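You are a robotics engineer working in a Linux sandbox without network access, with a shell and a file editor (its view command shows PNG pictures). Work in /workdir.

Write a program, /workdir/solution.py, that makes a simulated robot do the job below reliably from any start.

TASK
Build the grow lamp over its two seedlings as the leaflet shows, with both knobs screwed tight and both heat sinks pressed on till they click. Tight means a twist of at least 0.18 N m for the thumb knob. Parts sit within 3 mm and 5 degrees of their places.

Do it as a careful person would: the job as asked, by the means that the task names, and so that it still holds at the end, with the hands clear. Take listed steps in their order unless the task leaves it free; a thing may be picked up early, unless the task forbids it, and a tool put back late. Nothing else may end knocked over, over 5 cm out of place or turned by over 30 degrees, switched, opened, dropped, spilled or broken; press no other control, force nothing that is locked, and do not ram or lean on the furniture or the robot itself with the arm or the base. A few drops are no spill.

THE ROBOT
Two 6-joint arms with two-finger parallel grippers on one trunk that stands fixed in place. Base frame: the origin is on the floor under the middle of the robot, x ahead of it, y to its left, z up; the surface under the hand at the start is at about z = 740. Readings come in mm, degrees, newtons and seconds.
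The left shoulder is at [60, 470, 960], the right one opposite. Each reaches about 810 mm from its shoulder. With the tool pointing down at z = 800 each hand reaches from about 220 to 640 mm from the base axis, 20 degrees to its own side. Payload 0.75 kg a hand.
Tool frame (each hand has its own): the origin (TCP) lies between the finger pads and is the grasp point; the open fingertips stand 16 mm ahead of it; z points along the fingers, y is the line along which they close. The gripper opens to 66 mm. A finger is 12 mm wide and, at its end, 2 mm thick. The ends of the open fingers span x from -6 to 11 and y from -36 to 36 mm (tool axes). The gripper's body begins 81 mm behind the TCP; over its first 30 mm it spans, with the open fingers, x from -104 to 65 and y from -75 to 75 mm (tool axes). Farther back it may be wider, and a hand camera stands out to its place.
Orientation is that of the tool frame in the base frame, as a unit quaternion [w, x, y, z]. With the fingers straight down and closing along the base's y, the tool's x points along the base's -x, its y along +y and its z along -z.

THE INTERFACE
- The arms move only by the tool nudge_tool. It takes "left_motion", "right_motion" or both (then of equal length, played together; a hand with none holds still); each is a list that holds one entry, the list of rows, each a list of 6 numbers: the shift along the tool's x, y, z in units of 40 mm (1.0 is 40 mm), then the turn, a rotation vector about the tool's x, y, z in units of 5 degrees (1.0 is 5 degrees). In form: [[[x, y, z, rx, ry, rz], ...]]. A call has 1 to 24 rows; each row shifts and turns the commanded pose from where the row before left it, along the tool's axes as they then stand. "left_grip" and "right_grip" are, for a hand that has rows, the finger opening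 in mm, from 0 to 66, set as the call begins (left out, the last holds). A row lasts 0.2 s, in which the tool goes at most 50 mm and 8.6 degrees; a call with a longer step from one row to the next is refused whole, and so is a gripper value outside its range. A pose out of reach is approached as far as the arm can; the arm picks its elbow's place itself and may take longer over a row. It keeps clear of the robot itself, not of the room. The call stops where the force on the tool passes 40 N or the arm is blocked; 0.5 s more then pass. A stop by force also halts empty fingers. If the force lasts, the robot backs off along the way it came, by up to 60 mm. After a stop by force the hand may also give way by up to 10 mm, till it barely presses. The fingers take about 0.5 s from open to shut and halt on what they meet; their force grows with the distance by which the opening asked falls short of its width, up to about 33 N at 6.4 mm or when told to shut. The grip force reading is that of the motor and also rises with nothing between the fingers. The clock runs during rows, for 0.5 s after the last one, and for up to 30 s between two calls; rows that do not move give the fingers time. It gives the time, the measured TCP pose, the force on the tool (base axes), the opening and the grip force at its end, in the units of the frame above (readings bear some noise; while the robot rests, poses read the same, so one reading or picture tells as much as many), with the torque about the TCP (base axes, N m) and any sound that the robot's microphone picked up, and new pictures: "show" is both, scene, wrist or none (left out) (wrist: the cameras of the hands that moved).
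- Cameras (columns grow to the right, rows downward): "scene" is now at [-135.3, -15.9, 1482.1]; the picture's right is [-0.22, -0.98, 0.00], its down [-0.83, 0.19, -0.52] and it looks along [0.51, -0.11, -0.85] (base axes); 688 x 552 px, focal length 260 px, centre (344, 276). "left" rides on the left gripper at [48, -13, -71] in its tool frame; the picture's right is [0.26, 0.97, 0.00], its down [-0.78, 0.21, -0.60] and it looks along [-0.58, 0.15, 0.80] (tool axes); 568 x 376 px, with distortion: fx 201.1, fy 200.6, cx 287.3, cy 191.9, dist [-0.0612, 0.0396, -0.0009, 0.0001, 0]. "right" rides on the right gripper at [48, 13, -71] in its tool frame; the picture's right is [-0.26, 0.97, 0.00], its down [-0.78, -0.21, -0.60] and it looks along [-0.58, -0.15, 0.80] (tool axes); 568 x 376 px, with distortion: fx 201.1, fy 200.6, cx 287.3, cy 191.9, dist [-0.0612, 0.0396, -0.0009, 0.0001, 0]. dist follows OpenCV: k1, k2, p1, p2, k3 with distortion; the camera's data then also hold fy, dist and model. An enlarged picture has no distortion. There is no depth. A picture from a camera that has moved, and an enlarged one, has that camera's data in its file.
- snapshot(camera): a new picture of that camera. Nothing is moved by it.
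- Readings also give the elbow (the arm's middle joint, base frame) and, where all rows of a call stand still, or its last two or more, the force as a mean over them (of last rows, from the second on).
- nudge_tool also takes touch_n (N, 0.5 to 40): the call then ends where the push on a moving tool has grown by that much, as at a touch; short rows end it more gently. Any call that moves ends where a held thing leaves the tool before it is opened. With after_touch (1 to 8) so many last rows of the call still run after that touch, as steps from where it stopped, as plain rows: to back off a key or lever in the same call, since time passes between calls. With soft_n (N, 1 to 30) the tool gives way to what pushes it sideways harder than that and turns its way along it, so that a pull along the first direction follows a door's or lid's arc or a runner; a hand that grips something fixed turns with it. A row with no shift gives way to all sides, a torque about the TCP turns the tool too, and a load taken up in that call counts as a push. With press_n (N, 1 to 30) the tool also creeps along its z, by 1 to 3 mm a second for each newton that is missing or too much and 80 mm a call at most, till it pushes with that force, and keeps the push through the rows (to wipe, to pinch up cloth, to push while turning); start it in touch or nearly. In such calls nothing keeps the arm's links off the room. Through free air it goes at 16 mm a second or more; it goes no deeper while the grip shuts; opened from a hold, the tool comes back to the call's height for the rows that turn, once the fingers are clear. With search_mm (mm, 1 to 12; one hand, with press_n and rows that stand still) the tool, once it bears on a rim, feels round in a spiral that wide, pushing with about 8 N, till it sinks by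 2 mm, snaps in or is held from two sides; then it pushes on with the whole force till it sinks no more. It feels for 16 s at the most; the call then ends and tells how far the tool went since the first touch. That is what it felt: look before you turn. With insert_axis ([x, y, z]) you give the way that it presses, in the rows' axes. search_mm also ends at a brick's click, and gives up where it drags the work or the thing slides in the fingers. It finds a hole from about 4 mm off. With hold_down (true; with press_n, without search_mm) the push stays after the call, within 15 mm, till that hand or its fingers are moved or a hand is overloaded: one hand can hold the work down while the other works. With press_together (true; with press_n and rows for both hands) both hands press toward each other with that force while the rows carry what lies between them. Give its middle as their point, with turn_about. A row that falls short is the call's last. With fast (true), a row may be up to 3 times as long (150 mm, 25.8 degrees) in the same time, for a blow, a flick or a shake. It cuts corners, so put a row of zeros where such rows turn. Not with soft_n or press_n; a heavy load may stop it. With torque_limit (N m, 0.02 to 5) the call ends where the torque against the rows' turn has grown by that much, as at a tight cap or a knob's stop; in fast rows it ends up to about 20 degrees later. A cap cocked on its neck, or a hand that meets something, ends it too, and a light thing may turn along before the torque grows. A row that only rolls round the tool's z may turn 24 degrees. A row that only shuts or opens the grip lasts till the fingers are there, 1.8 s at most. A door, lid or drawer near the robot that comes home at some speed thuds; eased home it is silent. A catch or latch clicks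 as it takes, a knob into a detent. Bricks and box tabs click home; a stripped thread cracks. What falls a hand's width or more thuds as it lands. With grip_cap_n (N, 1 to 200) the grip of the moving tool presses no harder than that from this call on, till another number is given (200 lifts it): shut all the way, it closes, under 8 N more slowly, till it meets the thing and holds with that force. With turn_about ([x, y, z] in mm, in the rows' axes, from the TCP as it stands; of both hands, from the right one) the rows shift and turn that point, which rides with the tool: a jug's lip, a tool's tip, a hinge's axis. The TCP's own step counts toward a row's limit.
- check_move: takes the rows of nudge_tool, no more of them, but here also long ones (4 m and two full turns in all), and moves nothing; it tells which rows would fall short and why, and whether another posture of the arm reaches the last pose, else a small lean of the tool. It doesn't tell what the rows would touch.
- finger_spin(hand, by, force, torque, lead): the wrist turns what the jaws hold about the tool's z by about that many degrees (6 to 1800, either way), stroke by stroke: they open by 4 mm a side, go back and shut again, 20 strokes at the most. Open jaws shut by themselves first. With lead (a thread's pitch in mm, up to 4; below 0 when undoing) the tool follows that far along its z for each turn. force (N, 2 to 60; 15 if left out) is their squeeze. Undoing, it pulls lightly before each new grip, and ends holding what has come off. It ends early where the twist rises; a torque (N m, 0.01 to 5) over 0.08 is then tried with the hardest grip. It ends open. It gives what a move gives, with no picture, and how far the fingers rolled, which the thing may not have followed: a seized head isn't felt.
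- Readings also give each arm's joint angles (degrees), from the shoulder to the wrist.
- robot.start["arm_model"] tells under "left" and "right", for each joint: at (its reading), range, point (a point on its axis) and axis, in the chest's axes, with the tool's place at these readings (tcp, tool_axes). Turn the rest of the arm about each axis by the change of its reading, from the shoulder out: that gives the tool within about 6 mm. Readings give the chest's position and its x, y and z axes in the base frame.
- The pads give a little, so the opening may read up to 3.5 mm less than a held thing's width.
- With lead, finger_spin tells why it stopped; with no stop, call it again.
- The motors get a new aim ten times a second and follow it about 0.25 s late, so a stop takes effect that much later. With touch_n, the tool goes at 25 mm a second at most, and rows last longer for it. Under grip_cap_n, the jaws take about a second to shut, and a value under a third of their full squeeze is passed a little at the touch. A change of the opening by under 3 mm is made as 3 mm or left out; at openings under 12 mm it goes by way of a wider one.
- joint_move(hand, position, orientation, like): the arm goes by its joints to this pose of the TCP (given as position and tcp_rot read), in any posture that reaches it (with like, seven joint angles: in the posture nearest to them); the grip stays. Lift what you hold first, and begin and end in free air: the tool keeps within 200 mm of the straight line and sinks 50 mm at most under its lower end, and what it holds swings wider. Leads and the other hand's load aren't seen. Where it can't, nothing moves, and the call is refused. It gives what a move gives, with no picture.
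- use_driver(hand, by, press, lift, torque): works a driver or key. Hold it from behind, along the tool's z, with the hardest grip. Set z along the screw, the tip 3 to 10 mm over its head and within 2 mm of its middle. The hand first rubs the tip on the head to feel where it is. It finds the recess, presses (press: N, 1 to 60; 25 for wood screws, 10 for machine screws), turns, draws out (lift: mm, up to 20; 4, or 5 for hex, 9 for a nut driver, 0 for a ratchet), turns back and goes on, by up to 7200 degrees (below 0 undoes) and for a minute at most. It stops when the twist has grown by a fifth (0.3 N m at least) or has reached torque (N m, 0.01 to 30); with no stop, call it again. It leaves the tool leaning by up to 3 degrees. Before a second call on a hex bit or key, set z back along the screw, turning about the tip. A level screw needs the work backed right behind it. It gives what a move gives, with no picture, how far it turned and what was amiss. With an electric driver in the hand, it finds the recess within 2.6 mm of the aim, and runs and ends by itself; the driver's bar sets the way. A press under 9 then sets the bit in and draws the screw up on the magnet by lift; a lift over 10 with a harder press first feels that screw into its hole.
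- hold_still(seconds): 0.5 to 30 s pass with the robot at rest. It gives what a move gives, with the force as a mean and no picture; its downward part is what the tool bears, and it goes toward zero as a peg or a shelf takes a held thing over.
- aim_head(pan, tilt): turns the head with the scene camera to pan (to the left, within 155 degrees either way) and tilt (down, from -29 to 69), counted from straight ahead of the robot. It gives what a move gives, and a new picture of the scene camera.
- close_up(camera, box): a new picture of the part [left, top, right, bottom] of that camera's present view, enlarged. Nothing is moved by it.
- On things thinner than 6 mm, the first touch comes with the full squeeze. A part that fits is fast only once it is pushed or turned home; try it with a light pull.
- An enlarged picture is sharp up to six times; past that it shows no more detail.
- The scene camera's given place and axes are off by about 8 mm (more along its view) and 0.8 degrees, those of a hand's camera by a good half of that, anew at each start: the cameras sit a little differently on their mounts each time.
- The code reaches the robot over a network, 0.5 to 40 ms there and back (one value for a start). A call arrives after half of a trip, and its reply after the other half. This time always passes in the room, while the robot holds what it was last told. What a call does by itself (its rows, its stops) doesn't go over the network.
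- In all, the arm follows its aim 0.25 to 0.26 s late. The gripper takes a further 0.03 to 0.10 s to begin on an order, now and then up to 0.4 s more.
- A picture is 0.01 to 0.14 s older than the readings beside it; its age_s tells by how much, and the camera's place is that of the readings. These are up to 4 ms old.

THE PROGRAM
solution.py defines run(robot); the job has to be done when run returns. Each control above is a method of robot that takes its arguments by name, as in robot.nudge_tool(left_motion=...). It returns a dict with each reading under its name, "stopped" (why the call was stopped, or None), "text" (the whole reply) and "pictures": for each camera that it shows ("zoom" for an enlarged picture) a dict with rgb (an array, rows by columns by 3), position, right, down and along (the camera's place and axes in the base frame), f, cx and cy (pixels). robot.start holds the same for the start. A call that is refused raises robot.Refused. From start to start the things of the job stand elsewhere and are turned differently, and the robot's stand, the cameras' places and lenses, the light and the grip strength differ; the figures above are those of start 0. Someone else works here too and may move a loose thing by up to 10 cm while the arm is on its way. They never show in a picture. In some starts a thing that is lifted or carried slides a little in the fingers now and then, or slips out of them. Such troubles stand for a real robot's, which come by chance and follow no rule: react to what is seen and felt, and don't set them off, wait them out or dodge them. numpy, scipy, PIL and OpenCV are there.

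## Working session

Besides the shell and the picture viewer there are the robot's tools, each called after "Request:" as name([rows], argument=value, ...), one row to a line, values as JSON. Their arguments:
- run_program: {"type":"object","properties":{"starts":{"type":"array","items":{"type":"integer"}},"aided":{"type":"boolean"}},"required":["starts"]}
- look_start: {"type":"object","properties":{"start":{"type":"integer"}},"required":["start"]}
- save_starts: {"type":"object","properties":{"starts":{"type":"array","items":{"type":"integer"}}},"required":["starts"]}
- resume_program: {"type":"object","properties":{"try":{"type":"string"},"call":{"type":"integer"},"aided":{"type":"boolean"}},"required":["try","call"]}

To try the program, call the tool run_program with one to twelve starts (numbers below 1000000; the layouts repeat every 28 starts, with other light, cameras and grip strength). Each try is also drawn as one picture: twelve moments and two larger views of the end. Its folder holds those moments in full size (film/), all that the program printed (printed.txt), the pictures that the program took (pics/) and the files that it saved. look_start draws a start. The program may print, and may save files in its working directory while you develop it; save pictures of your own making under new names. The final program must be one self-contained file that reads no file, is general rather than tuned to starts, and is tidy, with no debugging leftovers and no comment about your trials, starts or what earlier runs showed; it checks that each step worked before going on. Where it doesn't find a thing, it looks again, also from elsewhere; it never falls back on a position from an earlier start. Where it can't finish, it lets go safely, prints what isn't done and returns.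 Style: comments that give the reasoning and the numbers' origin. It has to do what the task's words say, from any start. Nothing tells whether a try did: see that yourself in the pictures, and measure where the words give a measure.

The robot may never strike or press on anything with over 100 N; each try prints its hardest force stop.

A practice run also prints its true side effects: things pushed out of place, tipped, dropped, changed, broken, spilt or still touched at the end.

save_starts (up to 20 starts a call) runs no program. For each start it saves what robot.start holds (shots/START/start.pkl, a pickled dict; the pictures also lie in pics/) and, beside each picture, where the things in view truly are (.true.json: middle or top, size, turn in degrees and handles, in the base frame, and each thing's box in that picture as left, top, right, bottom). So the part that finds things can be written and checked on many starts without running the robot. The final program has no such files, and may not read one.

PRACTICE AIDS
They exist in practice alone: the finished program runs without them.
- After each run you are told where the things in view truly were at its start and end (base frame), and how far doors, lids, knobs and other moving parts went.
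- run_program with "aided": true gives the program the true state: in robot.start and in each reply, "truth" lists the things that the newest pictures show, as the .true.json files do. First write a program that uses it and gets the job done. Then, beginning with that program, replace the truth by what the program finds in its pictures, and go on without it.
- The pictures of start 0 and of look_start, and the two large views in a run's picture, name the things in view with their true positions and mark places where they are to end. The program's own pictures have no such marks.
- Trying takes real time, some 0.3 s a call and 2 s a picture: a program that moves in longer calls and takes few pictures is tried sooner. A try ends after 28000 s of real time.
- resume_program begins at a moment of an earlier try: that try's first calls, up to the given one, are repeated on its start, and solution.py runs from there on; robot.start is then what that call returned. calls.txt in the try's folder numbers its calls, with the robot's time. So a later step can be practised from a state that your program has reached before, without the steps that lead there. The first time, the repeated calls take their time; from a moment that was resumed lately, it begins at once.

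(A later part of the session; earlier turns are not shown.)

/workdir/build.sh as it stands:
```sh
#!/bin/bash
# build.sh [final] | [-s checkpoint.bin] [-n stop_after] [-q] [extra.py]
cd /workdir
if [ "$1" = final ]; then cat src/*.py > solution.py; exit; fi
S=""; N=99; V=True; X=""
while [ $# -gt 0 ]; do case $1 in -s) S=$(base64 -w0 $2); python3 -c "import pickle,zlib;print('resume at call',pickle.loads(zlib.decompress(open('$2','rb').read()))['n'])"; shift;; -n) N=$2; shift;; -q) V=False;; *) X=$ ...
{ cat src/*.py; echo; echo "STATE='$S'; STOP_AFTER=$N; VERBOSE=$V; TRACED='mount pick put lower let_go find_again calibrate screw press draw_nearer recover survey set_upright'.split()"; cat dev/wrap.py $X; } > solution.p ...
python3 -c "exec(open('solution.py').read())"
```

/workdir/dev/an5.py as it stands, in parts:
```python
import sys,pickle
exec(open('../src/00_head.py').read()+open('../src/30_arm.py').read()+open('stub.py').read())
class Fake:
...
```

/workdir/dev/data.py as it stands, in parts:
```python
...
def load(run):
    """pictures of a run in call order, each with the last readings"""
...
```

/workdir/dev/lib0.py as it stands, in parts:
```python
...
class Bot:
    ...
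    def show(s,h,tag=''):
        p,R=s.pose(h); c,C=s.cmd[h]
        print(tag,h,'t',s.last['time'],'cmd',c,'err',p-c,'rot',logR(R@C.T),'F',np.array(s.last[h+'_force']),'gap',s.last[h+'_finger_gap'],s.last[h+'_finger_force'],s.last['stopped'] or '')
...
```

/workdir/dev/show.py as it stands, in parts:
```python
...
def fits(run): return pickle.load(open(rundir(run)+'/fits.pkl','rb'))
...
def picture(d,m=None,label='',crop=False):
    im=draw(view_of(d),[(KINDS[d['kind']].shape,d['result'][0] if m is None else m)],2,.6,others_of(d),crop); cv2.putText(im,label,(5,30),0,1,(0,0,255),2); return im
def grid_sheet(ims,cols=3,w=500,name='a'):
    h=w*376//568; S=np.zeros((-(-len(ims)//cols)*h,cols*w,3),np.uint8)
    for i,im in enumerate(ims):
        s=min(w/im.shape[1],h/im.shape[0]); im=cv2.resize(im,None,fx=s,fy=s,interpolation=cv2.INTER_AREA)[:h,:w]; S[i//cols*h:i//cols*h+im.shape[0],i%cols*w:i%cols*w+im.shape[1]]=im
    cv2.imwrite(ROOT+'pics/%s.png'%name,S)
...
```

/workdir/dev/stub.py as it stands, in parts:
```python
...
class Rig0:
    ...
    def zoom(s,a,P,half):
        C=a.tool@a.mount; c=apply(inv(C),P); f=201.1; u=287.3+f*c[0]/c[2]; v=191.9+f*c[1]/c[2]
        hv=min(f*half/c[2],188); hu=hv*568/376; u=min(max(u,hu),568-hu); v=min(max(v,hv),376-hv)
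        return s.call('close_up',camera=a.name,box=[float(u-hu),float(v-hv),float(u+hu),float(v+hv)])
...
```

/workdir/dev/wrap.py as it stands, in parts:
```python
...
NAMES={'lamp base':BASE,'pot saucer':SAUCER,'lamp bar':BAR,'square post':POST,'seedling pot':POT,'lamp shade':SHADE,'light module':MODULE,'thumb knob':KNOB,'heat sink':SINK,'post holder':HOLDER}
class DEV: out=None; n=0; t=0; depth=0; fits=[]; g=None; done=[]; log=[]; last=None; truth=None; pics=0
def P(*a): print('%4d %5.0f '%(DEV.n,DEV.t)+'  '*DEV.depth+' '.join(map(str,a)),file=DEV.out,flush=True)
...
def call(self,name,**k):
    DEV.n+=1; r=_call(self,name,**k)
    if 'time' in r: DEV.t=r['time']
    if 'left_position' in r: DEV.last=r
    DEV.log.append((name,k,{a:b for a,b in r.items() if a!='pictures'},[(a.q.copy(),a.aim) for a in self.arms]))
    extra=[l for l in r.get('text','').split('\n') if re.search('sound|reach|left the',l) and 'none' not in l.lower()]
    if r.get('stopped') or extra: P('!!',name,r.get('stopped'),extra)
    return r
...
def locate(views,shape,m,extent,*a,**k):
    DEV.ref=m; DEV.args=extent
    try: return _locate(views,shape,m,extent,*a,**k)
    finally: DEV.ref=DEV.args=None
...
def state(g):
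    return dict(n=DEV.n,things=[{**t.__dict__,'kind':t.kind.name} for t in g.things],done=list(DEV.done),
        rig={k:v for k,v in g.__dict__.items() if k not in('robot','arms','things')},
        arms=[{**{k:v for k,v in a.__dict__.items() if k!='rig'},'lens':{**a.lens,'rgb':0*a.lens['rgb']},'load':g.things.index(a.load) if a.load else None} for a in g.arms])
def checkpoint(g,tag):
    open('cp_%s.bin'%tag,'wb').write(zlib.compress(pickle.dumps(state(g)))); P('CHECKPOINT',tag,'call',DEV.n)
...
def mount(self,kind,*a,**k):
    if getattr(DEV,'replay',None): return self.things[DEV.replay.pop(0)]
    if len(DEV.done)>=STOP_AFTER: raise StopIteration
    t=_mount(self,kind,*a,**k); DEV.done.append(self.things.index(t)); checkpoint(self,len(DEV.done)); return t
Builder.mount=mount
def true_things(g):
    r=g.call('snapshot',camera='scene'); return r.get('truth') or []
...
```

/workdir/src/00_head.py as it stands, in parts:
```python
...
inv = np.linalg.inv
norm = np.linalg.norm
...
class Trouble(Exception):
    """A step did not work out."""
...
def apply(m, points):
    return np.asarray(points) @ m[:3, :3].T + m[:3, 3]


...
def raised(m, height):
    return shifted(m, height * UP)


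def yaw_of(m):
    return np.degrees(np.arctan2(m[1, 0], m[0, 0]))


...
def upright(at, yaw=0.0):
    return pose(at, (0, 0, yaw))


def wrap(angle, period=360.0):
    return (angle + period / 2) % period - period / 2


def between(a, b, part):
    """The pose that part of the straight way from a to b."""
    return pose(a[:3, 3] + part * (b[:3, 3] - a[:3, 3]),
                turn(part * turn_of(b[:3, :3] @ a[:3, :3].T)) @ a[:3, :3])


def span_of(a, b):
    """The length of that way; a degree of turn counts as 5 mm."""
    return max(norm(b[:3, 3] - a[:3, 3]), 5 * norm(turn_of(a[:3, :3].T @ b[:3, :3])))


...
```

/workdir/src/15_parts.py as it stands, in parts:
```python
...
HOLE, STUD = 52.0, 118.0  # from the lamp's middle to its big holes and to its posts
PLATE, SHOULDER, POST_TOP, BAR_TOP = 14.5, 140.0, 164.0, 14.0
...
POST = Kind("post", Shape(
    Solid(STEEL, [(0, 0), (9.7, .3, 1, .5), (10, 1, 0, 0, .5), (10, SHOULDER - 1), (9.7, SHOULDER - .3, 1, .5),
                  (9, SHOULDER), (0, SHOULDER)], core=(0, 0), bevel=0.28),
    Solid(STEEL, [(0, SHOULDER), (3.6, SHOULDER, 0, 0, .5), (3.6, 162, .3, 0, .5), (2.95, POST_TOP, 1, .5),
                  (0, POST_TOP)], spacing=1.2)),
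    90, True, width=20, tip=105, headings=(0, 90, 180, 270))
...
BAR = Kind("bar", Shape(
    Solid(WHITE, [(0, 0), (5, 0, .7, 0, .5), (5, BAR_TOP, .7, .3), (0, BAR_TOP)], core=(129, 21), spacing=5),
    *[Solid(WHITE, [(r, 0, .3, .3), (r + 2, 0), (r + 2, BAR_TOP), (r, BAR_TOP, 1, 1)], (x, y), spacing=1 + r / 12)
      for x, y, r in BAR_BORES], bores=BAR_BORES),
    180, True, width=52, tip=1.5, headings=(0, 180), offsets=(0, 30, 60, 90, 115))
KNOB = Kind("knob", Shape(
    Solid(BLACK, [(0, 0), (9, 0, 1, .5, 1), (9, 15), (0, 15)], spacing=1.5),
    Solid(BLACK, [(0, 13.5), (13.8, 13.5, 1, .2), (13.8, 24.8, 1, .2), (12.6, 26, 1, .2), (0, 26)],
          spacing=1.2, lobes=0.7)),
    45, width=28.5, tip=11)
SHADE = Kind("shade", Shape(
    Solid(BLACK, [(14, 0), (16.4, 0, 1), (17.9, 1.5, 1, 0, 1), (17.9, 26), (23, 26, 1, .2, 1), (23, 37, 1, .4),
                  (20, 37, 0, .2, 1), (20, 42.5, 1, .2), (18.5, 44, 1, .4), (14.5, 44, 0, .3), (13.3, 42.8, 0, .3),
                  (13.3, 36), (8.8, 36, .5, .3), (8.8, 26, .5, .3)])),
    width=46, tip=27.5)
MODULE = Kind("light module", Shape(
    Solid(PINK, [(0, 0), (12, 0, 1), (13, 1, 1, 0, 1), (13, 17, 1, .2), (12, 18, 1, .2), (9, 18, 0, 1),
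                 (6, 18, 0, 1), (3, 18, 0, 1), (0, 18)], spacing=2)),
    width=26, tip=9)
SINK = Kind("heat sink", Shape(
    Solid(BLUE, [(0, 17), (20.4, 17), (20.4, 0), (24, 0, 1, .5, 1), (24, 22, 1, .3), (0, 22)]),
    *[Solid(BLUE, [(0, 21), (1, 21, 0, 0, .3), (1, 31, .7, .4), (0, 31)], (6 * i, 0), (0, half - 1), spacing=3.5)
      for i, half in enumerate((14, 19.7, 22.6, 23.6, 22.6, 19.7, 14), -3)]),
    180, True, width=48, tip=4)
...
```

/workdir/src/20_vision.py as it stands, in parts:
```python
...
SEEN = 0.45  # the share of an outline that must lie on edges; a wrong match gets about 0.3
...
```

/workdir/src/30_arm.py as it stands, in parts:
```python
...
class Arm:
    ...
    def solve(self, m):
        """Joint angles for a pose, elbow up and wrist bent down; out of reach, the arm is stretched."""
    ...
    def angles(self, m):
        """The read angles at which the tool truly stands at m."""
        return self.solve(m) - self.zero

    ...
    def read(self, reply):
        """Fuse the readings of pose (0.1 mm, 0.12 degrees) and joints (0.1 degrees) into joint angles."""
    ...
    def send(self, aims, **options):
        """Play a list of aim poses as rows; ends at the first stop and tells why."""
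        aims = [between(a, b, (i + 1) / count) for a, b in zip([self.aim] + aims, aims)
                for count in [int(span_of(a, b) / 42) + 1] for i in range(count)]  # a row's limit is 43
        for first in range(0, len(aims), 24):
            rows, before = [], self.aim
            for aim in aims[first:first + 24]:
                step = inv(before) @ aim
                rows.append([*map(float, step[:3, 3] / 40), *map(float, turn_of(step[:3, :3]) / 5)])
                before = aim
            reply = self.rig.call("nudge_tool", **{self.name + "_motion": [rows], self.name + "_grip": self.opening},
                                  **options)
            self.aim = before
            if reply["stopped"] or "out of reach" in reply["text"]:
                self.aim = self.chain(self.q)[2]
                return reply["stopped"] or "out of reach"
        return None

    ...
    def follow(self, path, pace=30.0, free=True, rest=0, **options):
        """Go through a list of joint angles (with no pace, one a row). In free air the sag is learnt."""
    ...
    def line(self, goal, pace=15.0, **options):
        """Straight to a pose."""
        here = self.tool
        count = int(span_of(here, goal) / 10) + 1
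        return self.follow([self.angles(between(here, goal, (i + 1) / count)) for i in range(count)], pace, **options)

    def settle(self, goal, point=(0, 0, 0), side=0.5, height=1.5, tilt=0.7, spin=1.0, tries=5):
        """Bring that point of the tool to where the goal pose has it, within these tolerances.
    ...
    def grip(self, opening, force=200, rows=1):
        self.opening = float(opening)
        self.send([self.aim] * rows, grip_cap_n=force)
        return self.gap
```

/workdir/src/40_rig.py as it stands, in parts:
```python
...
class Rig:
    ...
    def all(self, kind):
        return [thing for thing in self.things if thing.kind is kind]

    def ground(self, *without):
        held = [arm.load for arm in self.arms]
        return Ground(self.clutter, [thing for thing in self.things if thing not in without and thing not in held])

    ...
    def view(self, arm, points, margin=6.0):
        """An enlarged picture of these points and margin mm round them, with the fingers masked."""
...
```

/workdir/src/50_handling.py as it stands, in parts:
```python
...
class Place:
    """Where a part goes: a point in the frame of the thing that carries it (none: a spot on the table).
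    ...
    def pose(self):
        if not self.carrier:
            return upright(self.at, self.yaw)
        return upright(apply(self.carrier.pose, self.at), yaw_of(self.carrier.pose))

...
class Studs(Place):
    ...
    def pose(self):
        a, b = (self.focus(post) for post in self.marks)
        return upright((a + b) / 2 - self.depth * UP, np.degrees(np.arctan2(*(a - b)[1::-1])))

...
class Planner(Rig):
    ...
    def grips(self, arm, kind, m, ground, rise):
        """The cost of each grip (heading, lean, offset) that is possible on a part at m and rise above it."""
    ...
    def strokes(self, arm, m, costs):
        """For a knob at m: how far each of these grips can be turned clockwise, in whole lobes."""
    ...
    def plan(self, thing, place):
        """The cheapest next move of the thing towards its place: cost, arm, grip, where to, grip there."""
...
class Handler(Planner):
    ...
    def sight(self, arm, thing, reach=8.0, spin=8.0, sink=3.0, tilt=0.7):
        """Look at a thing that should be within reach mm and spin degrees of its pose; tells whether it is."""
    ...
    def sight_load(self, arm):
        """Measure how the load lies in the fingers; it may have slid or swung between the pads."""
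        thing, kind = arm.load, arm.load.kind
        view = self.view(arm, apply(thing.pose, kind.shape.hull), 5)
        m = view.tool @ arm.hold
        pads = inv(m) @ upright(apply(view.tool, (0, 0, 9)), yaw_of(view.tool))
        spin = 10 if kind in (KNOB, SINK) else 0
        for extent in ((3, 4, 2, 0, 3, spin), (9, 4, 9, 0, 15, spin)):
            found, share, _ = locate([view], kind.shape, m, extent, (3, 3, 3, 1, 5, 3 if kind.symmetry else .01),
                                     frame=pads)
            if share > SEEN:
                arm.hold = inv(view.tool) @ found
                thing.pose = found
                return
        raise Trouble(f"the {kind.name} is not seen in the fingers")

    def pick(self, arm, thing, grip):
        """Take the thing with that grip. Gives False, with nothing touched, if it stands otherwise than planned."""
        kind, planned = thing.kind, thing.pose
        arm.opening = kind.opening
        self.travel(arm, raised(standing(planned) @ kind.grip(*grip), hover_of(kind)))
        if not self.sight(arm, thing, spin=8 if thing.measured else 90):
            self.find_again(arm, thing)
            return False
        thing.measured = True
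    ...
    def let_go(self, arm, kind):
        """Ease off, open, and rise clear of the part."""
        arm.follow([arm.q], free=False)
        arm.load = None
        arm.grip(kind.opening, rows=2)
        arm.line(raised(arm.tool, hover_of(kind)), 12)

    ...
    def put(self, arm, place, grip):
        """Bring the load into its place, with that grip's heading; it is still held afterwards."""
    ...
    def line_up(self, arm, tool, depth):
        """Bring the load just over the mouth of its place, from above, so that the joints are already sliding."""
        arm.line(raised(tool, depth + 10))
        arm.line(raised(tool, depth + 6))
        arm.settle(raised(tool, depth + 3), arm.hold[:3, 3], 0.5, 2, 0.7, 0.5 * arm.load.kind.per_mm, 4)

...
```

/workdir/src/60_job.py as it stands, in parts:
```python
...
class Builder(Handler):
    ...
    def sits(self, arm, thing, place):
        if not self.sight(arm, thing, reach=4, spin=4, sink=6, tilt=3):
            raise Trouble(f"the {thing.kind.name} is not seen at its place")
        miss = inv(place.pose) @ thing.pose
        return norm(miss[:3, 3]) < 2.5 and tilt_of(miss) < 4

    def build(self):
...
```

```bash
cd /workdir
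python3 - <<'E'
import pickle,glob,cv2,numpy as np
L=pickle.load(open('runs/015_start0/log.pkl','rb'))
for n,k,r,_ in L:
    if n=='finger_spin': print({a:b for a,b in r.items() if not a.startswith(('left','chest','head','text'))})
F=sorted(glob.glob('runs/015_start0/pics/*zoom.png')); print(len(F),[f[-12:-9] for f in F[-32:]])
E
grep -n "finger_spin" -A1 runs/015_start0/calls.txt
```

```text
{'stopped': 'the arm has no room for the strokes', 'time': 439.2, 'right_position': [446.5, -157.9, 950.4], 'right_tcp_rot': [0.009, 0.824, 0.567, 0.001], 'right_force': [9.1, 7.8, 5.8], 'right_torque': [-0.11, 0.29, 0.01], 'right_finger_gap': 27.6, 'right_finger_force': 18.8, 'right_joint angles': [39.3, 29.5, 0.0, 68.5, -1.0, 82.0, 150.4], 'right_elbow': [214.2, -344.1, 1192.0], 'fingers rolled': 265.0, 'strokes': 5, 'truth': [{'name': 'lamp base', 'centre': [445.0, -40.0, 759.0], 'size': [272.0, 100.0, 38.0], 'yaw': -90.0, 'tilt': 0, 'foot_top_z': [740.0, 778.0]}, {'name': 'pot saucer', 'centre': [445.0, -40.0, 771.0], 'size': [190.0, 76.0, 34.0], 'yaw': -90.0, 'tilt': 0, 'foot_top_z': [754.0, 788.0], 'handles': [[445.0, -40.0, 778.0]]}, {'name': 'lamp bar', 'centre': [445.0, -40.0, 901.0], 'size': [268.0, 52.0, 14.0], 'yaw': -90.0, 'tilt': 0, 'foot_top_z': [894.0, 908.0]}, {'name': 'square post', 'centre': [445.0, -158.0, 836.0], 'size': [20.0, 20.0, 164.0], 'yaw': 178.0, 'tilt': 0, 'foot_top_z': [754.0, 918.0]}, {'name': 'seedling pot', 'centre': [446.0, -91.0, 798.0], 'size': [53.0, 53.0, 80.0], 'yaw': 45.0, 'tilt': 0, 'foot_top_z': [758.0, 838.0]}, {'name': 'lamp shade', 'centre': [663.0, -270.0, 762.0], 'size': [46.0, 46.0, 44.0], 'yaw': -71.0, 'tilt': 0, 'foot_top_z': [740.0, 784.0]}, {'name': 'light module', 'centre': [365.0, 189.0, 749.0], 'size': [26.0, 26.0, 18.0], 'yaw':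 5.0, 'tilt': 0, 'foot_top_z': [740.0, 758.0]}, {'name': 'square post', 'centre': [445.0, 78.0, 836.0], 'size': [20.0, 20.0, 164.0], 'yaw': -180.0, 'tilt': 0, 'foot_top_z': [754.0, 918.0]}, {'name': 'seedling pot', 'centre': [445.0, 12.0, 798.0], 'size': [53.0, 53.0, 80.0], 'yaw': -148.0, 'tilt': 0, 'foot_top_z': [758.0, 838.0]}, {'name': 'lamp shade', 'centre': [366.0, -366.0, 762.0], 'size': [46.0, 46.0, 44.0], 'yaw': 135.0, 'tilt': 0, 'foot_top_z': [740.0, 784.0]}, {'name': 'light module', 'centre': [293.0, -300.0, 749.0], 'size': [26.0, 26.0, 18.0], 'yaw': 141.0, 'tilt': 0, 'foot_top_z': [740.0, 758.0]}, {'name': 'thumb knob', 'centre': [497.0, -312.0, 753.0], 'size': [29.0, 29.0, 26.0], 'yaw': 81.0, 'tilt': 0, 'foot_top_z': [740.0, 766.0]}, {'name': 'heat sink', 'centre': [475.0, -232.0, 755.0], 'size': [48.0, 48.0, 31.0], 'yaw': -110.0, 'tilt': 0, 'foot_top_z': [740.0, 771.0]}, {'name': 'thumb knob', 'centre': [445.0, -158.0, 928.0], 'size': [29.0, 29.0, 26.0], 'yaw': -24.0, 'tilt': 0, 'foot_top_z': [914.0, 941.0]}, {'name': 'heat sink', 'centre': [340.0, -228.0, 755.0], 'size': [48.0, 48.0, 31.0], 'yaw': 150.0, 'tilt': 0, 'foot_top_z': [740.0, 771.0]}, {'name': 'brown carton right bottom flap', 'centre': [335.0, 530.0, 744.0], 'handles': [[310.0, 551.0, 743.0]], 'moves': 'turns', 'axis': [0.0, 1.0, -0.03], 'pivot': [368.0, 530.0, 744.0], 'now': -0.0, 'shut_open': [90.0, 0.0]}]}
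{'stopped': None, 'time': 482.6, 'right_position': [446.7, -157.0, 951.1], 'right_tcp_rot': [0.011, 0.818, 0.575, 0.002], 'right_force': [-5.2, -5.8, -0.1], 'right_mean force': [-5.74, -4.52, -1.42], 'right_torque': [-0.16, 0.06, 0.04], 'right_finger_gap': 64.5, 'right_finger_force': 0.2, 'right_joint angles': [39.5, 29.6, 0.0, 68.3, -1.2, 82.0, 149.4], 'right_elbow': [214.2, -342.9, 1191.9], 'fingers rolled': 540.0, 'strokes': 4, 'truth': [{'name': 'lamp base', 'centre': [445.0, -40.0, 759.0], 'size': [272.0, 100.0, 38.0], 'yaw': -90.0, 'tilt': 0, 'foot_top_z': [740.0, 778.0]}, {'name': 'pot saucer', 'centre': [445.0, -40.0, 771.0], 'size': [190.0, 76.0, 34.0], 'yaw': -90.0, 'tilt': 0, 'foot_top_z': [754.0, 788.0], 'handles': [[445.0, -40.0, 778.0]]}, {'name': 'lamp bar', 'centre': [446.0, -40.0, 901.0], 'size': [268.0, 52.0, 14.0], 'yaw': -90.0, 'tilt': 0, 'foot_top_z': [894.0, 908.0]}, {'name': 'square post', 'centre': [445.0, -158.0, 836.0], 'size': [20.0, 20.0, 164.0], 'yaw': 179.0, 'tilt': 0, 'foot_top_z': [754.0, 918.0]}, {'name': 'seedling pot', 'centre': [446.0, -91.0, 798.0], 'size': [53.0, 53.0, 80.0], 'yaw': 45.0, 'tilt': 0, 'foot_top_z': [758.0, 838.0]}, {'name': 'lamp shade', 'centre': [663.0, -270.0, 762.0], 'size': [46.0, 46.0, 44.0], 'yaw': -71.0, 'tilt': 0, 'foot_top_z': [740.0, 784.0]}, {'name': 'light module', 'centre': [365.0, 189.0, 749.0], 'size': [26.0, 26.0, 18.0], 'yaw': 5.0, 'tilt': 0, 'foot_top_z': [740.0, 758.0]}, {'name': 'square post', 'centre': [445.0, 78.0, 836.0], 'size': [20.0, 20.0, 164.0], 'yaw': -180.0, 'tilt': 0, 'foot_top_z': [754.0, 918.0]}, {'name': 'seedling pot', 'centre': [445.0, 12.0, 798.0], 'size': [53.0, 53.0, 80.0], 'yaw': -148.0, 'tilt': 0, 'foot_top_z': [758.0, 838.0]}, {'name': 'lamp shade', 'centre': [366.0, -366.0, 762.0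], 'size': [46.0, 46.0, 44.0], 'yaw': 135.0, 'tilt': 0, 'foot_top_z': [740.0, 784.0]}, {'name': 'light module', 'centre': [293.0, -300.0, 749.0], 'size': [26.0, 26.0, 18.0], 'yaw': 141.0, 'tilt': 0, 'foot_top_z': [740.0, 758.0]}, {'name': 'thumb knob', 'centre': [497.0, -312.0, 753.0], 'size': [29.0, 29.0, 26.0], 'yaw': 81.0, 'tilt': 0, 'foot_top_z': [740.0, 766.0]}, {'name': 'heat sink', 'centre': [475.0, -232.0, 755.0], 'size': [48.0, 48.0, 31.0], 'yaw': -110.0, 'tilt': 0, 'foot_top_z': [740.0, 771.0]}, {'name': 'thumb knob', 'centre': [445.0, -158.0, 926.0], 'size': [29.0, 29.0, 26.0], 'yaw': 158.0, 'tilt': 0, 'foot_top_z': [913.0, 939.0]}, {'name': 'heat sink', 'centre': [340.0, -228.0, 755.0], 'size': [48.0, 48.0, 31.0], 'yaw': 150.0, 'tilt': 0, 'foot_top_z': [740.0, 771.0]}, {'name': 'brown carton right bottom flap', 'centre': [335.0, 530.0, 744.0], 'handles': [[310.0, 551.0, 743.0]], 'moves': 'turns', 'axis': [0.0, 1.0, -0.03], 'pivot': [368.0, 530.0, 744.0], 'now': -0.0, 'shut_open': [90.0, 0.0]}]}
{'stopped': None, 'time': 554.7, 'right_position': [447.6, -159.1, 947.6], 'right_tcp_rot': [0.001, 0.896, 0.443, 0.005], 'right_force': [0.3, 1.2, 2.2], 'right_mean force': [-0.34, -0.08, 1.73], 'right_torque': [-0.09, -0.02, 0.04], 'right_finger_gap': 66.0, 'right_finger_force': 0.0, 'right_joint angles': [38.8, 29.2, 0.0, 69.6, -0.2, 80.6, 166.2], 'right_elbow': [214.0, -346.0, 1193.1], 'fingers rolled': 102.0, 'strokes': 4, 'truth': [{'name': 'lamp base', 'centre': [445.0, -40.0, 759.0], 'size': [272.0, 100.0, 38.0], 'yaw': -90.0, 'tilt': 0, 'foot_top_z': [740.0, 778.0]}, {'name': 'pot saucer', 'centre': [445.0, -40.0, 771.0], 'size': [190.0, 76.0, 34.0], 'yaw': -90.0, 'tilt': 0, 'foot_top_z': [754.0, 788.0], 'handles': [[445.0, -40.0, 778.0]]}, {'name': 'lamp bar',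 'centre': [445.0, -39.0, 901.0], 'size': [268.0, 52.0, 14.0], 'yaw': -90.0, 'tilt': 0, 'foot_top_z': [894.0, 908.0]}, {'name': 'square post', 'centre': [445.0, -158.0, 836.0], 'size': [20.0, 20.0, 164.0], 'yaw': 179.0, 'tilt': 0, 'foot_top_z': [754.0, 918.0]}, {'name': 'seedling pot', 'centre': [446.0, -91.0, 798.0], 'size': [53.0, 53.0, 80.0], 'yaw': 45.0, 'tilt': 0, 'foot_top_z': [758.0, 838.0]}, {'name': 'lamp shade', 'centre': [663.0, -270.0, 762.0], 'size': [46.0, 46.0, 44.0], 'yaw': -71.0, 'tilt': 0, 'foot_top_z': [740.0, 784.0]}, {'name': 'light module', 'centre': [365.0, 189.0, 749.0], 'size': [26.0, 26.0, 18.0], 'yaw': 5.0, 'tilt': 0, 'foot_top_z': [740.0, 758.0]}, {'name': 'square post', 'centre': [445.0, 78.0, 836.0], 'size': [20.0, 20.0, 164.0], 'yaw': -180.0, 'tilt': 0, 'foot_top_z': [754.0, 918.0]}, {'name': 'seedling pot', 'centre': [445.0, 12.0, 798.0], 'size': [53.0, 53.0, 80.0], 'yaw': -148.0, 'tilt': 0, 'foot_top_z': [758.0, 838.0]}, {'name': 'lamp shade', 'centre': [366.0, -366.0, 762.0], 'size': [46.0, 46.0, 44.0], 'yaw': 135.0, 'tilt': 0, 'foot_top_z': [740.0, 784.0]}, {'name': 'light module', 'centre': [293.0, -300.0, 749.0], 'size': [26.0, 26.0, 18.0], 'yaw': 141.0, 'tilt': 0, 'foot_top_z': [740.0, 758.0]}, {'name': 'thumb knob', 'centre': [497.0, -312.0, 753.0], 'size': [29.0, 29.0, 26.0], 'yaw': 81.0, 'tilt': 0, 'foot_top_z': [740.0, 766.0]}, {'name': 'heat sink', 'centre': [475.0, -232.0, 755.0], 'size': [48.0, 48.0, 31.0], 'yaw': -110.0, 'tilt': 0, 'foot_top_z': [740.0, 771.0]}, {'name': 'thumb knob', 'centre': [445.0, -158.0, 926.0], 'size': [29.0, 29.0, 26.0], 'yaw': 57.0, 'tilt': 0, 'foot_top_z': [912.0, 939.0]}, {'name': 'heat sink', 'centre': [340.0, -228.0, 755.0], 'size': [48.0, 48.0, 31.0], 'yaw': 150.0, 'tilt': 0, 'foot_top_z': [740.0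, 771.0]}, {'name': 'brown carton right bottom flap', 'centre': [335.0, 530.0, 744.0], 'handles': [[310.0, 551.0, 743.0]], 'moves': 'turns', 'axis': [0.0, 1.0, -0.03], 'pivot': [368.0, 530.0, 744.0], 'now': -0.0, 'shut_open': [90.0, 0.0]}]}
{'stopped': 'the arm has no room for the strokes', 'time': 588.6, 'right_position': [445.1, -159.1, 947.6], 'right_tcp_rot': [-0.003, 0.888, 0.459, 0.0], 'right_force': [0.9, -0.3, 0.9], 'right_torque': [-0.01, -0.09, 0.04], 'right_finger_gap': 27.8, 'right_finger_force': 18.9, 'right_joint angles': [38.8, 29.1, 0.0, 69.6, 0.4, 81.1, 164.0], 'right_elbow': [214.0, -346.0, 1193.1], 'fingers rolled': 3.0, 'strokes': 3, 'truth': [{'name': 'lamp base', 'centre': [445.0, -40.0, 759.0], 'size': [272.0, 100.0, 38.0], 'yaw': -90.0, 'tilt': 0, 'foot_top_z': [740.0, 778.0]}, {'name': 'pot saucer', 'centre': [445.0, -40.0, 771.0], 'size': [190.0, 76.0, 34.0], 'yaw': -90.0, 'tilt': 0, 'foot_top_z': [754.0, 788.0], 'handles': [[445.0, -40.0, 778.0]]}, {'name': 'lamp bar', 'centre': [445.0, -40.0, 901.0], 'size': [268.0, 52.0, 14.0], 'yaw': -90.0, 'tilt': 0, 'foot_top_z': [894.0, 908.0]}, {'name': 'square post', 'centre': [445.0, -158.0, 836.0], 'size': [20.0, 20.0, 164.0], 'yaw': 178.0, 'tilt': 0, 'foot_top_z': [754.0, 918.0]}, {'name': 'seedling pot', 'centre': [446.0, -91.0, 798.0], 'size': [53.0, 53.0, 80.0], 'yaw': 45.0, 'tilt': 0, 'foot_top_z': [758.0, 838.0]}, {'name': 'lamp shade', 'centre': [663.0, -270.0, 762.0], 'size': [46.0, 46.0, 44.0], 'yaw': -71.0, 'tilt': 0, 'foot_top_z': [740.0, 784.0]}, {'name': 'light module', 'centre': [365.0, 189.0, 749.0], 'size': [26.0, 26.0, 18.0], 'yaw': 5.0, 'tilt': 0, 'foot_top_z': [740.0, 758.0]}, {'name': 'square post', 'centre': [445.0, 78.0, 836.0], 'size': [20.0, 20.0, 164.0], 'yaw': -180.0, 'tilt':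 0, 'foot_top_z': [754.0, 918.0]}, {'name': 'seedling pot', 'centre': [445.0, 12.0, 798.0], 'size': [53.0, 53.0, 80.0], 'yaw': -148.0, 'tilt': 0, 'foot_top_z': [758.0, 838.0]}, {'name': 'lamp shade', 'centre': [366.0, -366.0, 762.0], 'size': [46.0, 46.0, 44.0], 'yaw': 135.0, 'tilt': 0, 'foot_top_z': [740.0, 784.0]}, {'name': 'light module', 'centre': [293.0, -300.0, 749.0], 'size': [26.0, 26.0, 18.0], 'yaw': 141.0, 'tilt': 0, 'foot_top_z': [740.0, 758.0]}, {'name': 'thumb knob', 'centre': [497.0, -312.0, 753.0], 'size': [29.0, 29.0, 26.0], 'yaw': 81.0, 'tilt': 0, 'foot_top_z': [740.0, 766.0]}, {'name': 'heat sink', 'centre': [475.0, -232.0, 755.0], 'size': [48.0, 48.0, 31.0], 'yaw': -110.0, 'tilt': 0, 'foot_top_z': [740.0, 771.0]}, {'name': 'thumb knob', 'centre': [445.0, -158.0, 926.0], 'size': [29.0, 29.0, 26.0], 'yaw': 56.0, 'tilt': 0, 'foot_top_z': [912.0, 939.0]}, {'name': 'heat sink', 'centre': [340.0, -228.0, 755.0], 'size': [48.0, 48.0, 31.0], 'yaw': 150.0, 'tilt': 0, 'foot_top_z': [740.0, 771.0]}, {'name': 'brown carton right bottom flap', 'centre': [335.0, 530.0, 744.0], 'handles': [[310.0, 551.0, 743.0]], 'moves': 'turns', 'axis': [0.0, 1.0, -0.03], 'pivot': [368.0, 530.0, 744.0], 'now': -0.0, 'shut_open': [90.0, 0.0]}]}
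82 ['280', '281', '282', '296', '298', '310', '311', '318', '321', '324', '327', '330', '334', '337', '345', '346', '360', '362', '370', '371', '388', '390', '398', '399', '412', '415', '425', '426', '437', '440', '448', '449']
282:282 439.2 s finger_spin
283-283 439.2 s close_up
284:284 482.6 s finger_spin
285-285 482.7 s close_up
286:286 554.7 s finger_spin
287-287 554.8 s close_up
288:288 588.6 s finger_spin
289-289 588.7 s close_up
```

```bash
cd /workdir && python3 - <<'E'
p='src/30_arm.py'; s=open(p).read()
s=s.replace("""        aims = [between(a, b, (i + 1) / count) for a, b in zip([self.aim] + aims, aims)
                for count in [int(span_of(a, b) / 42) + 1] for i in range(count)]  # a row's limit is 43
""","""        longest = 126 if options.get("fast") else 42  # a row may turn by 8.6 degrees, a fast one three times that
        aims = [between(a, b, (i + 1) / count) for a, b in zip([self.aim] + aims, aims)
                for count in [int(span_of(a, b) / longest) + 1] for i in range(count)]
""")
open(p,'w').write(s)
p='src/00_head.py'; s=open(p).read()
s=s.replace('''def wrap(''','''def swivel(point, angle):
    """A turn about the upright line through a point."""
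    return upright(point, angle) @ pose(-np.asarray(point))


def wrap(''')
open(p,'w').write(s)
p='src/50_handling.py'; s=open(p).read()
s=s.replace("""        arm.line(raised(tool, depth + 10))
""","""        arm.follow([arm.angles(raised(tool, max(depth + 14, (arm.tool - tool)[2, 3] - 10))),
                    arm.angles(raised(tool, depth + 10))], 15)
""")
open(p,'w').write(s)
p='dev/wrap.py'; s=open(p).read()
s=s.replace("if a!='pictures'}","if a not in('pictures','truth')}")
s=s.replace("if k not in('robot','arms','things')}","if k not in('robot','arms','things') and not callable(v)}")
s=s.replace("def true_things(g):","""def true_of(name,at):
    T=[t for t in DEV.last.get('truth') or [] if name in t['name']]
    t=min(T,key=lambda t:norm(np.array(t['centre'][:2])-at[:2]),default=None)
    return t and (t['centre'],t['yaw'],t['tilt'])
def report(a,tag):
    r=DEV.last; P(tag,'tool',a.tool[:3,3],'yaw %.1f'%yaw_of(a.tool),'gap',a.gap,r[a.name+'_finger_force'],'F',r[a.name+'_force'],'T',r[a.name+'_torque'])
def said(r): P('TEXT',[l for l in r['text'].split('\\n') if not re.match(r'(left|right|chest|head|time|truth)',l)])
def true_things(g):""")
open(p,'w').write(s)
E
cat > dev/x_knob.py <<'E'
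def fetch(g,kind,place):
    for _ in range(5):
        (c,a,grip,target,end),k=min(((g.plan(t,place),t) for t in g.all(kind) if not t.fitted),key=lambda o:o[0][0])
        if not g.pick(a,k,grip): continue
        if target is place: return a,k,end
        g.put(a,target,end); g.let_go(a,kind); g.sits(a,k,target)
def resync(g,a):
    q0=a.q.copy(); x,y,z,w=Rotation.from_matrix(a.aim[:3,:3]).as_quat()
    r=g.call('joint_move',hand=a.name,position=list(map(float,a.aim[:3,3])),orientation=[float(v) for v in(w,x,y,z)]); P('resync dq',a.q-q0,'aim-q',a.solve(a.aim)-a.q); said(r)
def do_knob(g,post,test):
    place=Place(post,(0,0,SHOULDER+BAR_TOP),10)
    a,k,end=fetch(g,KNOB,place)
    span=g.strokes(a,place.pose,g.grips(a,KNOB,place.pose,g.ground(k),30))[end]; P('span',span,end)
    def lower(arm,place,tool):
        g.line_up(arm,tool,place.depth); DEV.tool=tool
        arm.line(raised(tool,4),2,free=False); P('foot over bar',arm.load.at[2]-place.pose[2,3])
        return True
    g.lower=lower; g.put(a,place,end); del g.lower
    tool=a.tool; axis=apply(tool,a.hold[:3,3]*(1,0,1)); a.load=None; turned=0; fast=end[1]==0
    def at(angle,turned,press=0): return raised(swivel(axis,-angle)@tool,-1.1*turned/360-press)
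    a.grip(0,10,2)
    while turned<3600:
        stop=a.follow([a.angles(at(x,turned+x,2 if turned<300 else 0)) for x in range(0,span+1,5)],80 if fast else 30,free=False,torque_limit=0.1,fast=fast)
        report(a,'stroke %d'%turned); P('   err',apply(a.tool,a.hold[:3,3]*(1,0,1))-axis,true_of('knob',axis))
        if stop: said(DEV.last); break
        turned+=span; a.grip(42,200,1)
        a.follow([a.angles(at(x,turned)) for x in range(span,-1,-5)],110 if fast else 35,fast=fast)
        a.settle(at(0,turned),(0,0,9),1.0,2,1.5,3,2); a.grip(0,10,4)
    now=wrap(yaw_of(tool)-yaw_of(a.tool)-span/2)+span/2; P('stopped at',now,'aim-q',a.solve(a.aim)-a.q)
    a.grip(42,200,1); report(a,'opened'); P('aim-q',a.solve(a.aim)-a.q); resync(g,a)
    a.follow([a.angles(at(x,turned+now)) for x in np.linspace(now,now%45,20)],35); now%=45; a.settle(at(now,turned+now),(0,0,9),1.0,2,1.5,3,2)
    a.grip(0,20,4); report(a,'gripped'); P(true_of('knob',axis))
    if test:
        for x in range(2,50,2):
            a.follow([a.angles(at(now+x,turned))],None,free=False,rest=1); report(a,'step %d'%x); P('      ',true_of('knob',axis))
            if 'sound' in DEV.last['text']: said(DEV.last)
            if abs(DEV.last[a.name+'_torque'][2])>.75: break
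    else:
        stop=a.follow([a.angles(at(now+x,turned)) for x in np.arange(0,40,1.5)],None,free=False,torque_limit=0.3); report(a,'tight'); said(DEV.last); P(true_of('knob',axis))
    g.let_go(a,KNOB); resync(g,a); k.pose=place.pose; k.fitted=True; g.sight(a,k,4,90,6); P(true_of('knob',axis))
def experiment(g):
    global LEANS
    g.build(); bar=g.all(BAR)[0]
    T=true_things(g); DEV.last['truth']=T
    if any(t['tilt']>3 for t in T if t['name'] in NAMES): raise Trouble('bad replay')
    posts=sorted([t for t in g.all(POST)],key=lambda t:t.at[1])
    LEANS=[25]; do_knob(g,posts[0],False); LEANS=range(0,50,5); do_knob(g,posts[1],True)
    shades=[g.mount(SHADE,Place(bar,(s*HOLE,0,-12),26)) for s in (1,-1)]
    for s in shades: g.mount(MODULE,Place(s,(0,0,37),7))
    for s in shades:
      s.pose=upright(s.at,yaw_of(bar.pose)); place=Place(s,(0,0,37),17)
      a,k,end=fetch(g,SINK,place)
      def lower(arm,place,tool):
        g.line_up(arm,tool,place.depth); DEV.tool=tool; arm.line(raised(tool,13)); arm.settle(raised(tool,10),arm.hold[:3,3],.5,2,.7,1,3); checkpoint(g,'s')
        for h in (5,2,-1,-4,-8,-12,-16,-20,-24):
            stop=arm.line(raised(tool,h),2,free=False); P('foot over seat',arm.load.at[2]-place.pose[2,3],true_of('sink',place.pose[:3,3])); said(DEV.last)
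            if stop or 'click' in DEV.last['text']: break
        return True
      g.lower=lower; g.put(a,place,end); del g.lower
      g.let_go(a,SINK); g.sits(a,k,place); k.fitted=True
E
./build.sh -s runs/015_start0/cp_6.bin dev/x_knob.py
```

```text
resume at call 260
```

Request:
resume_program(try="015_start0", call=260, aided=true)

```text
start 0: the program ran to its end; ended at 400 s after 13 calls; force stops 0; side effects: gl knob1 is still touched; picture: runs/016_start0/film.png
truly, at the start (base frame, mm): lamp base middle [445.0, -40.0, 759.0], turned -90.0 degrees; pot saucer middle [315.0, -71.0, 757.0], turned -102.0 degrees; lamp bar middle [556.0, -50.0, 747.0], turned -91.0 degrees; square post middle [537.0, 171.0, 832.0], turned -104.0 degrees; seedling pot middle [309.0, 104.0, 780.0], turned 62.0 degrees; lamp shade middle [663.0, -270.0, 762.0], turned -71.0 degrees; light module middle [365.0, 189.0, 749.0], turned 5.0 degrees; square post middle [601.0, 154.0, 832.0], turned -104.0 degrees; seedling pot middle [457.0, 178.0, 780.0], turned -167.0 degrees; lamp shade middle [366.0, -366.0, 762.0], turned 135.0 degrees; light module middle [293.0, -300.0, 749.0], turned 141.0 degrees; thumb knob middle [497.0, -312.0, 753.0], turned 81.0 degrees; heat sink middle [475.0, -232.0, 755.0], turned -110.0 degrees; thumb knob middle [558.0, -252.0, 753.0], turned 113.0 degrees; heat sink middle [340.0, -228.0, 755.0], turned 150.0 degrees; post holder middle [569.0, 163.0, 754.0], turned -104.0 degrees
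truly, at the end (base frame, mm): lamp base middle [445.0, -40.0, 759.0], turned -90.0 degrees; pot saucer middle [445.0, -40.0, 771.0], turned -90.0 degrees; lamp bar middle [446.0, -40.0, 901.0], turned -90.0 degrees; square post middle [445.0, -158.0, 836.0], turned 180.0 degrees; seedling pot middle [446.0, -91.0, 798.0], turned 45.0 degrees; lamp shade middle [663.0, -270.0, 762.0], turned -71.0 degrees; light module middle [365.0, 189.0, 749.0], turned 5.0 degrees; square post middle [445.0, 79.0, 836.0], turned 180.0 degrees; seedling pot middle [445.0, 12.0, 798.0], turned -148.0 degrees; lamp shade middle [366.0, -366.0, 762.0], turned 135.0 degrees; light module middle [293.0, -300.0, 749.0], turned 141.0 degrees; thumb knob middle [497.0, -312.0, 753.0], turned 81.0 degrees; heat sink middle [475.0, -232.0, 755.0], turned -110.0 degrees; thumb knob middle [447.0, -185.0, 944.0], turned -85.0 degrees; heat sink middle [340.0, -228.0, 755.0], turned 150.0 degrees; brown carton right bottom flap middle [335.0, 530.0, 744.0], turned to -0.0 degrees (shut 90.0, open 0.0)
truly, parts that move: brown carton right bottom flap turns from 90 (shut) to 0 (open) degrees: -0 at the start, -0 to -0 on the way, -0 at the end
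FAILED Trouble('the knob is not seen in the fingers')
```

```bash
cd /workdir; f=$(ls -d runs/* | tail -1)/out.txt; grep -vE "  line|  settle|  grip|plan|CHECKP|let_go" $f | sed '/mount shade/,$d' | cut -c1-200 | sed 's/  */ /g'
```

```text
 261 0 pick R knob[ 558 -252 740] (270,25,0)
 263 384 fit#0 knob 0.85 [ 560.09 -255.21 740.29] yaw 90.7 tilt 0.2 d [ -3.8 -0.7 0.3 0.1 0.1 -22.3]
 270 392 span 270 (0, 25, 0)
 270 392 put R place[ 448 -160 908] (0,25,0)
 273 400 fit#1 knob 0.45 [ 450.31 -186.09 932.09] yaw -112.4 tilt 0.7 d [-0.4 -0.4 0.2 0.2 0.8 0.8]
 273 400 fit#2 knob 0.04 [ 449.92 -187.35 929.06] yaw -113.5 tilt 5.6 d [ 1. -1.5 -2.8 -0.2 5.8 -0.4]
 273 400 TROUBLE the knob is not seen in the fingers
 273 400 END the knob is not seen in the fingers
 273 400 cpu 2
```

```bash
cd /workdir && cat > dev/t1.py <<'E'
exec(open('/workdir/dev/show.py').read().split("if __name__")[0])
A=fits('016'); B=fits('015')
grid_sheet([picture(A[0],crop=True),picture(A[1],crop=True),picture(B[80],crop=True),picture(B[81],crop=True)],2,720)
E
python3 dev/t1.py
```

```text
(no output)
```

View /workdir/pics/a.png

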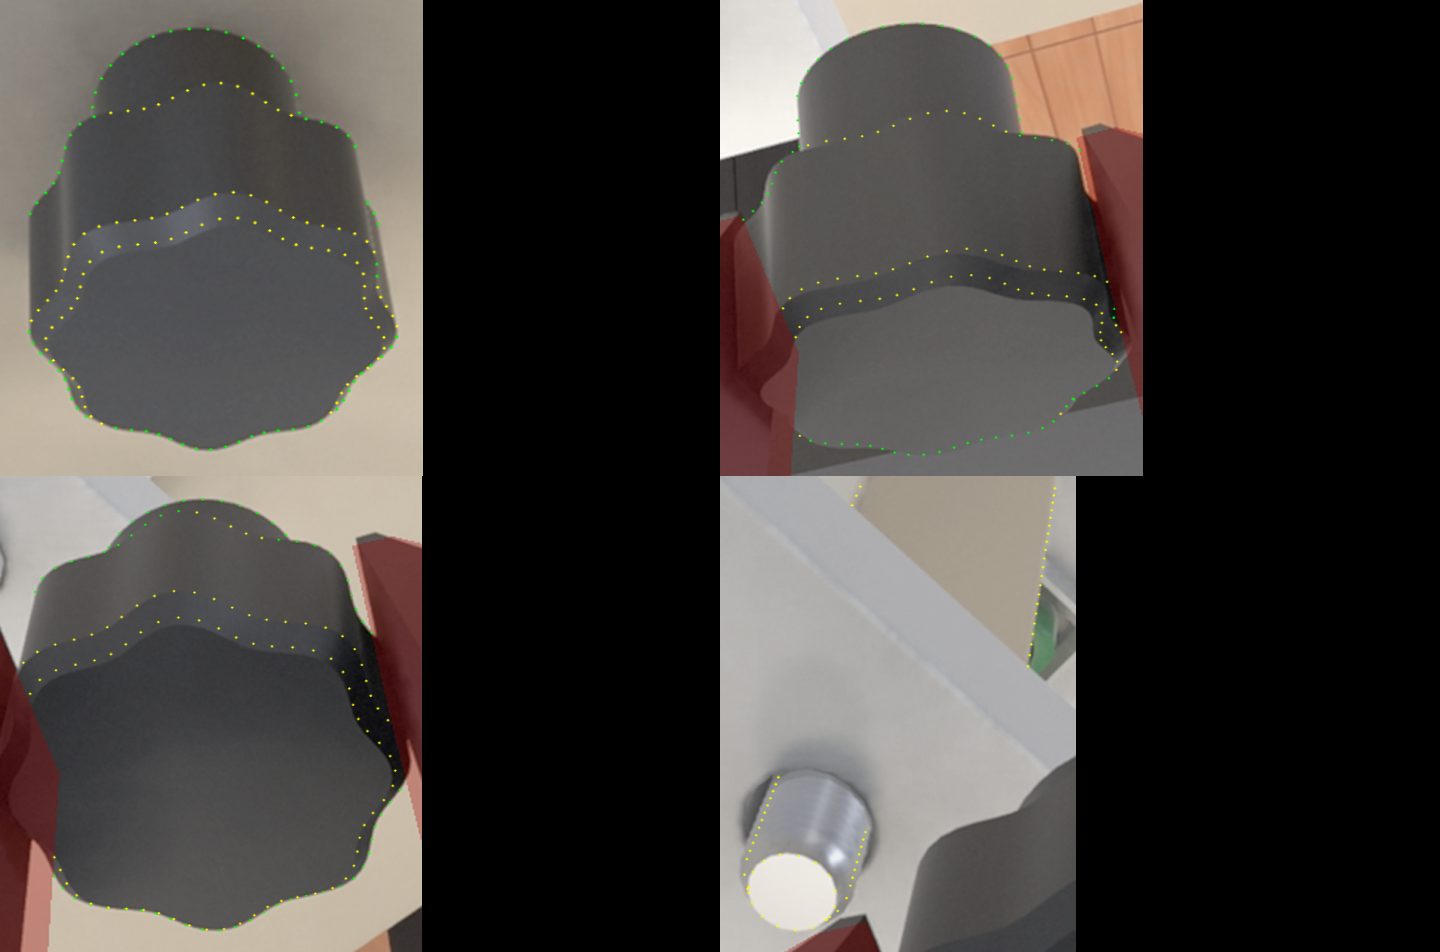

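```bash
cd /workdir && python3 - <<'E'
p='src/15_parts.py'; s=open(p).read()
s=s.replace("(3.6, SHOULDER, 0, 0, .5), (3.6, 162, .3, 0, .5)","(3.9, SHOULDER, 0, 0, .5), (3.9, 162, .3, 0, .5)")
open(p,'w').write(s)
p='src/50_handling.py'; s=open(p).read()
i=s.index("        spin = 10 if kind in (KNOB, SINK)"); j=s.index("    def pick(")
s=s[:i]+'''        spin = 12 if kind in (KNOB, SINK) else 0  # these two may turn as the fingers shut
        # The fingers' gap shows that it is there, so a poorer match will do against a background of its colour.
        best = 0.7 * SEEN
        for extent in ((3, 2.5, 2, 0, 3, spin), (5, 1.5, 8, 0, 3, spin), (4, 1.5, 4, 0, 14, spin)):
            found, share, _ = locate([view], kind.shape, m, extent, (3, 2, 3, 1, 5, 3 if kind.symmetry else .01),
                                     frame=pads)
            if share > best:
                arm.hold, best = inv(view.tool) @ found, share + 0.05
            if best > 0.7:
                break
        thing.pose = arm.tool @ arm.hold
        return best > 0.7 * SEEN

'''+s[j:]
open(p,'w').write(s)
E
./build.sh -s runs/015_start0/cp_6.bin dev/x_knob.py
```

```text
resume at call 260
```

Request:
resume_program(try="015_start0", call=260, aided=true)

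```text
start 0: the program ran to its end; ended at 1039 s after 353 calls; force stops 0; side effects: none; picture: runs/017_start0/film.png
truly, at the start (base frame, mm): lamp base middle [445.0, -40.0, 759.0], turned -90.0 degrees; pot saucer middle [315.0, -71.0, 757.0], turned -102.0 degrees; lamp bar middle [556.0, -50.0, 747.0], turned -91.0 degrees; square post middle [537.0, 171.0, 832.0], turned -104.0 degrees; seedling pot middle [309.0, 104.0, 780.0], turned 62.0 degrees; lamp shade middle [663.0, -270.0, 762.0], turned -71.0 degrees; light module middle [365.0, 189.0, 749.0], turned 5.0 degrees; square post middle [601.0, 154.0, 832.0], turned -104.0 degrees; seedling pot middle [457.0, 178.0, 780.0], turned -167.0 degrees; lamp shade middle [366.0, -366.0, 762.0], turned 135.0 degrees; light module middle [293.0, -300.0, 749.0], turned 141.0 degrees; thumb knob middle [497.0, -312.0, 753.0], turned 81.0 degrees; heat sink middle [475.0, -232.0, 755.0], turned -110.0 degrees; thumb knob middle [558.0, -252.0, 753.0], turned 113.0 degrees; heat sink middle [340.0, -228.0, 755.0], turned 150.0 degrees; post holder middle [569.0, 163.0, 754.0], turned -104.0 degrees
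truly, at the end (base frame, mm): lamp base middle [453.0, -41.0, 759.0], turned -94.0 degrees; pot saucer middle [453.0, -41.0, 771.0], turned -94.0 degrees; lamp bar middle [453.0, -41.0, 901.0], turned -94.0 degrees; square post middle [445.0, -159.0, 836.0], turned 176.0 degrees; seedling pot middle [449.0, -92.0, 798.0], turned 41.0 degrees; lamp shade middle [457.0, 10.0, 904.0], turned -8.0 degrees; light module middle [457.0, 10.0, 928.0], turned 1.0 degrees; square post middle [462.0, 76.0, 836.0], turned 175.0 degrees; seedling pot middle [456.0, 11.0, 798.0], turned -152.0 degrees; lamp shade middle [450.0, -93.0, 904.0], turned 142.0 degrees; thumb knob middle [462.0, 76.0, 921.0], turned -94.0 degrees; heat sink middle [475.0, -232.0, 755.0], turned -110.0 degrees; thumb knob middle [445.0, -159.0, 927.0], turned -81.0 degrees; heat sink middle [450.0, -92.0, 936.0], turned 91.0 degrees; brown carton back bottom flap middle [331.0, 565.0, 750.0], turned to 0.0 degrees (shut 90.0, open 0.0); brown carton back wall middle [410.0, 565.0, 750.0], turned to 178.0 degrees (shut 90.0, open 0.0)
truly, parts that move: brown carton right bottom flap turns from 90 (shut) to 0 (open) degrees: -0 at the start, -0 to -0 on the way, -0 at the end; brown carton back bottom flap turns from 90 (shut) to 0 (open) degrees: 0 at the start, 0 to 0 on the way, 0 at the end; brown carton back wall turns from 90 (shut) to 0 (open) degrees: 178 at the start, 178 to 178 on the way, 178 at the end
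FAILED Trouble('the right arm finds no free way')
```

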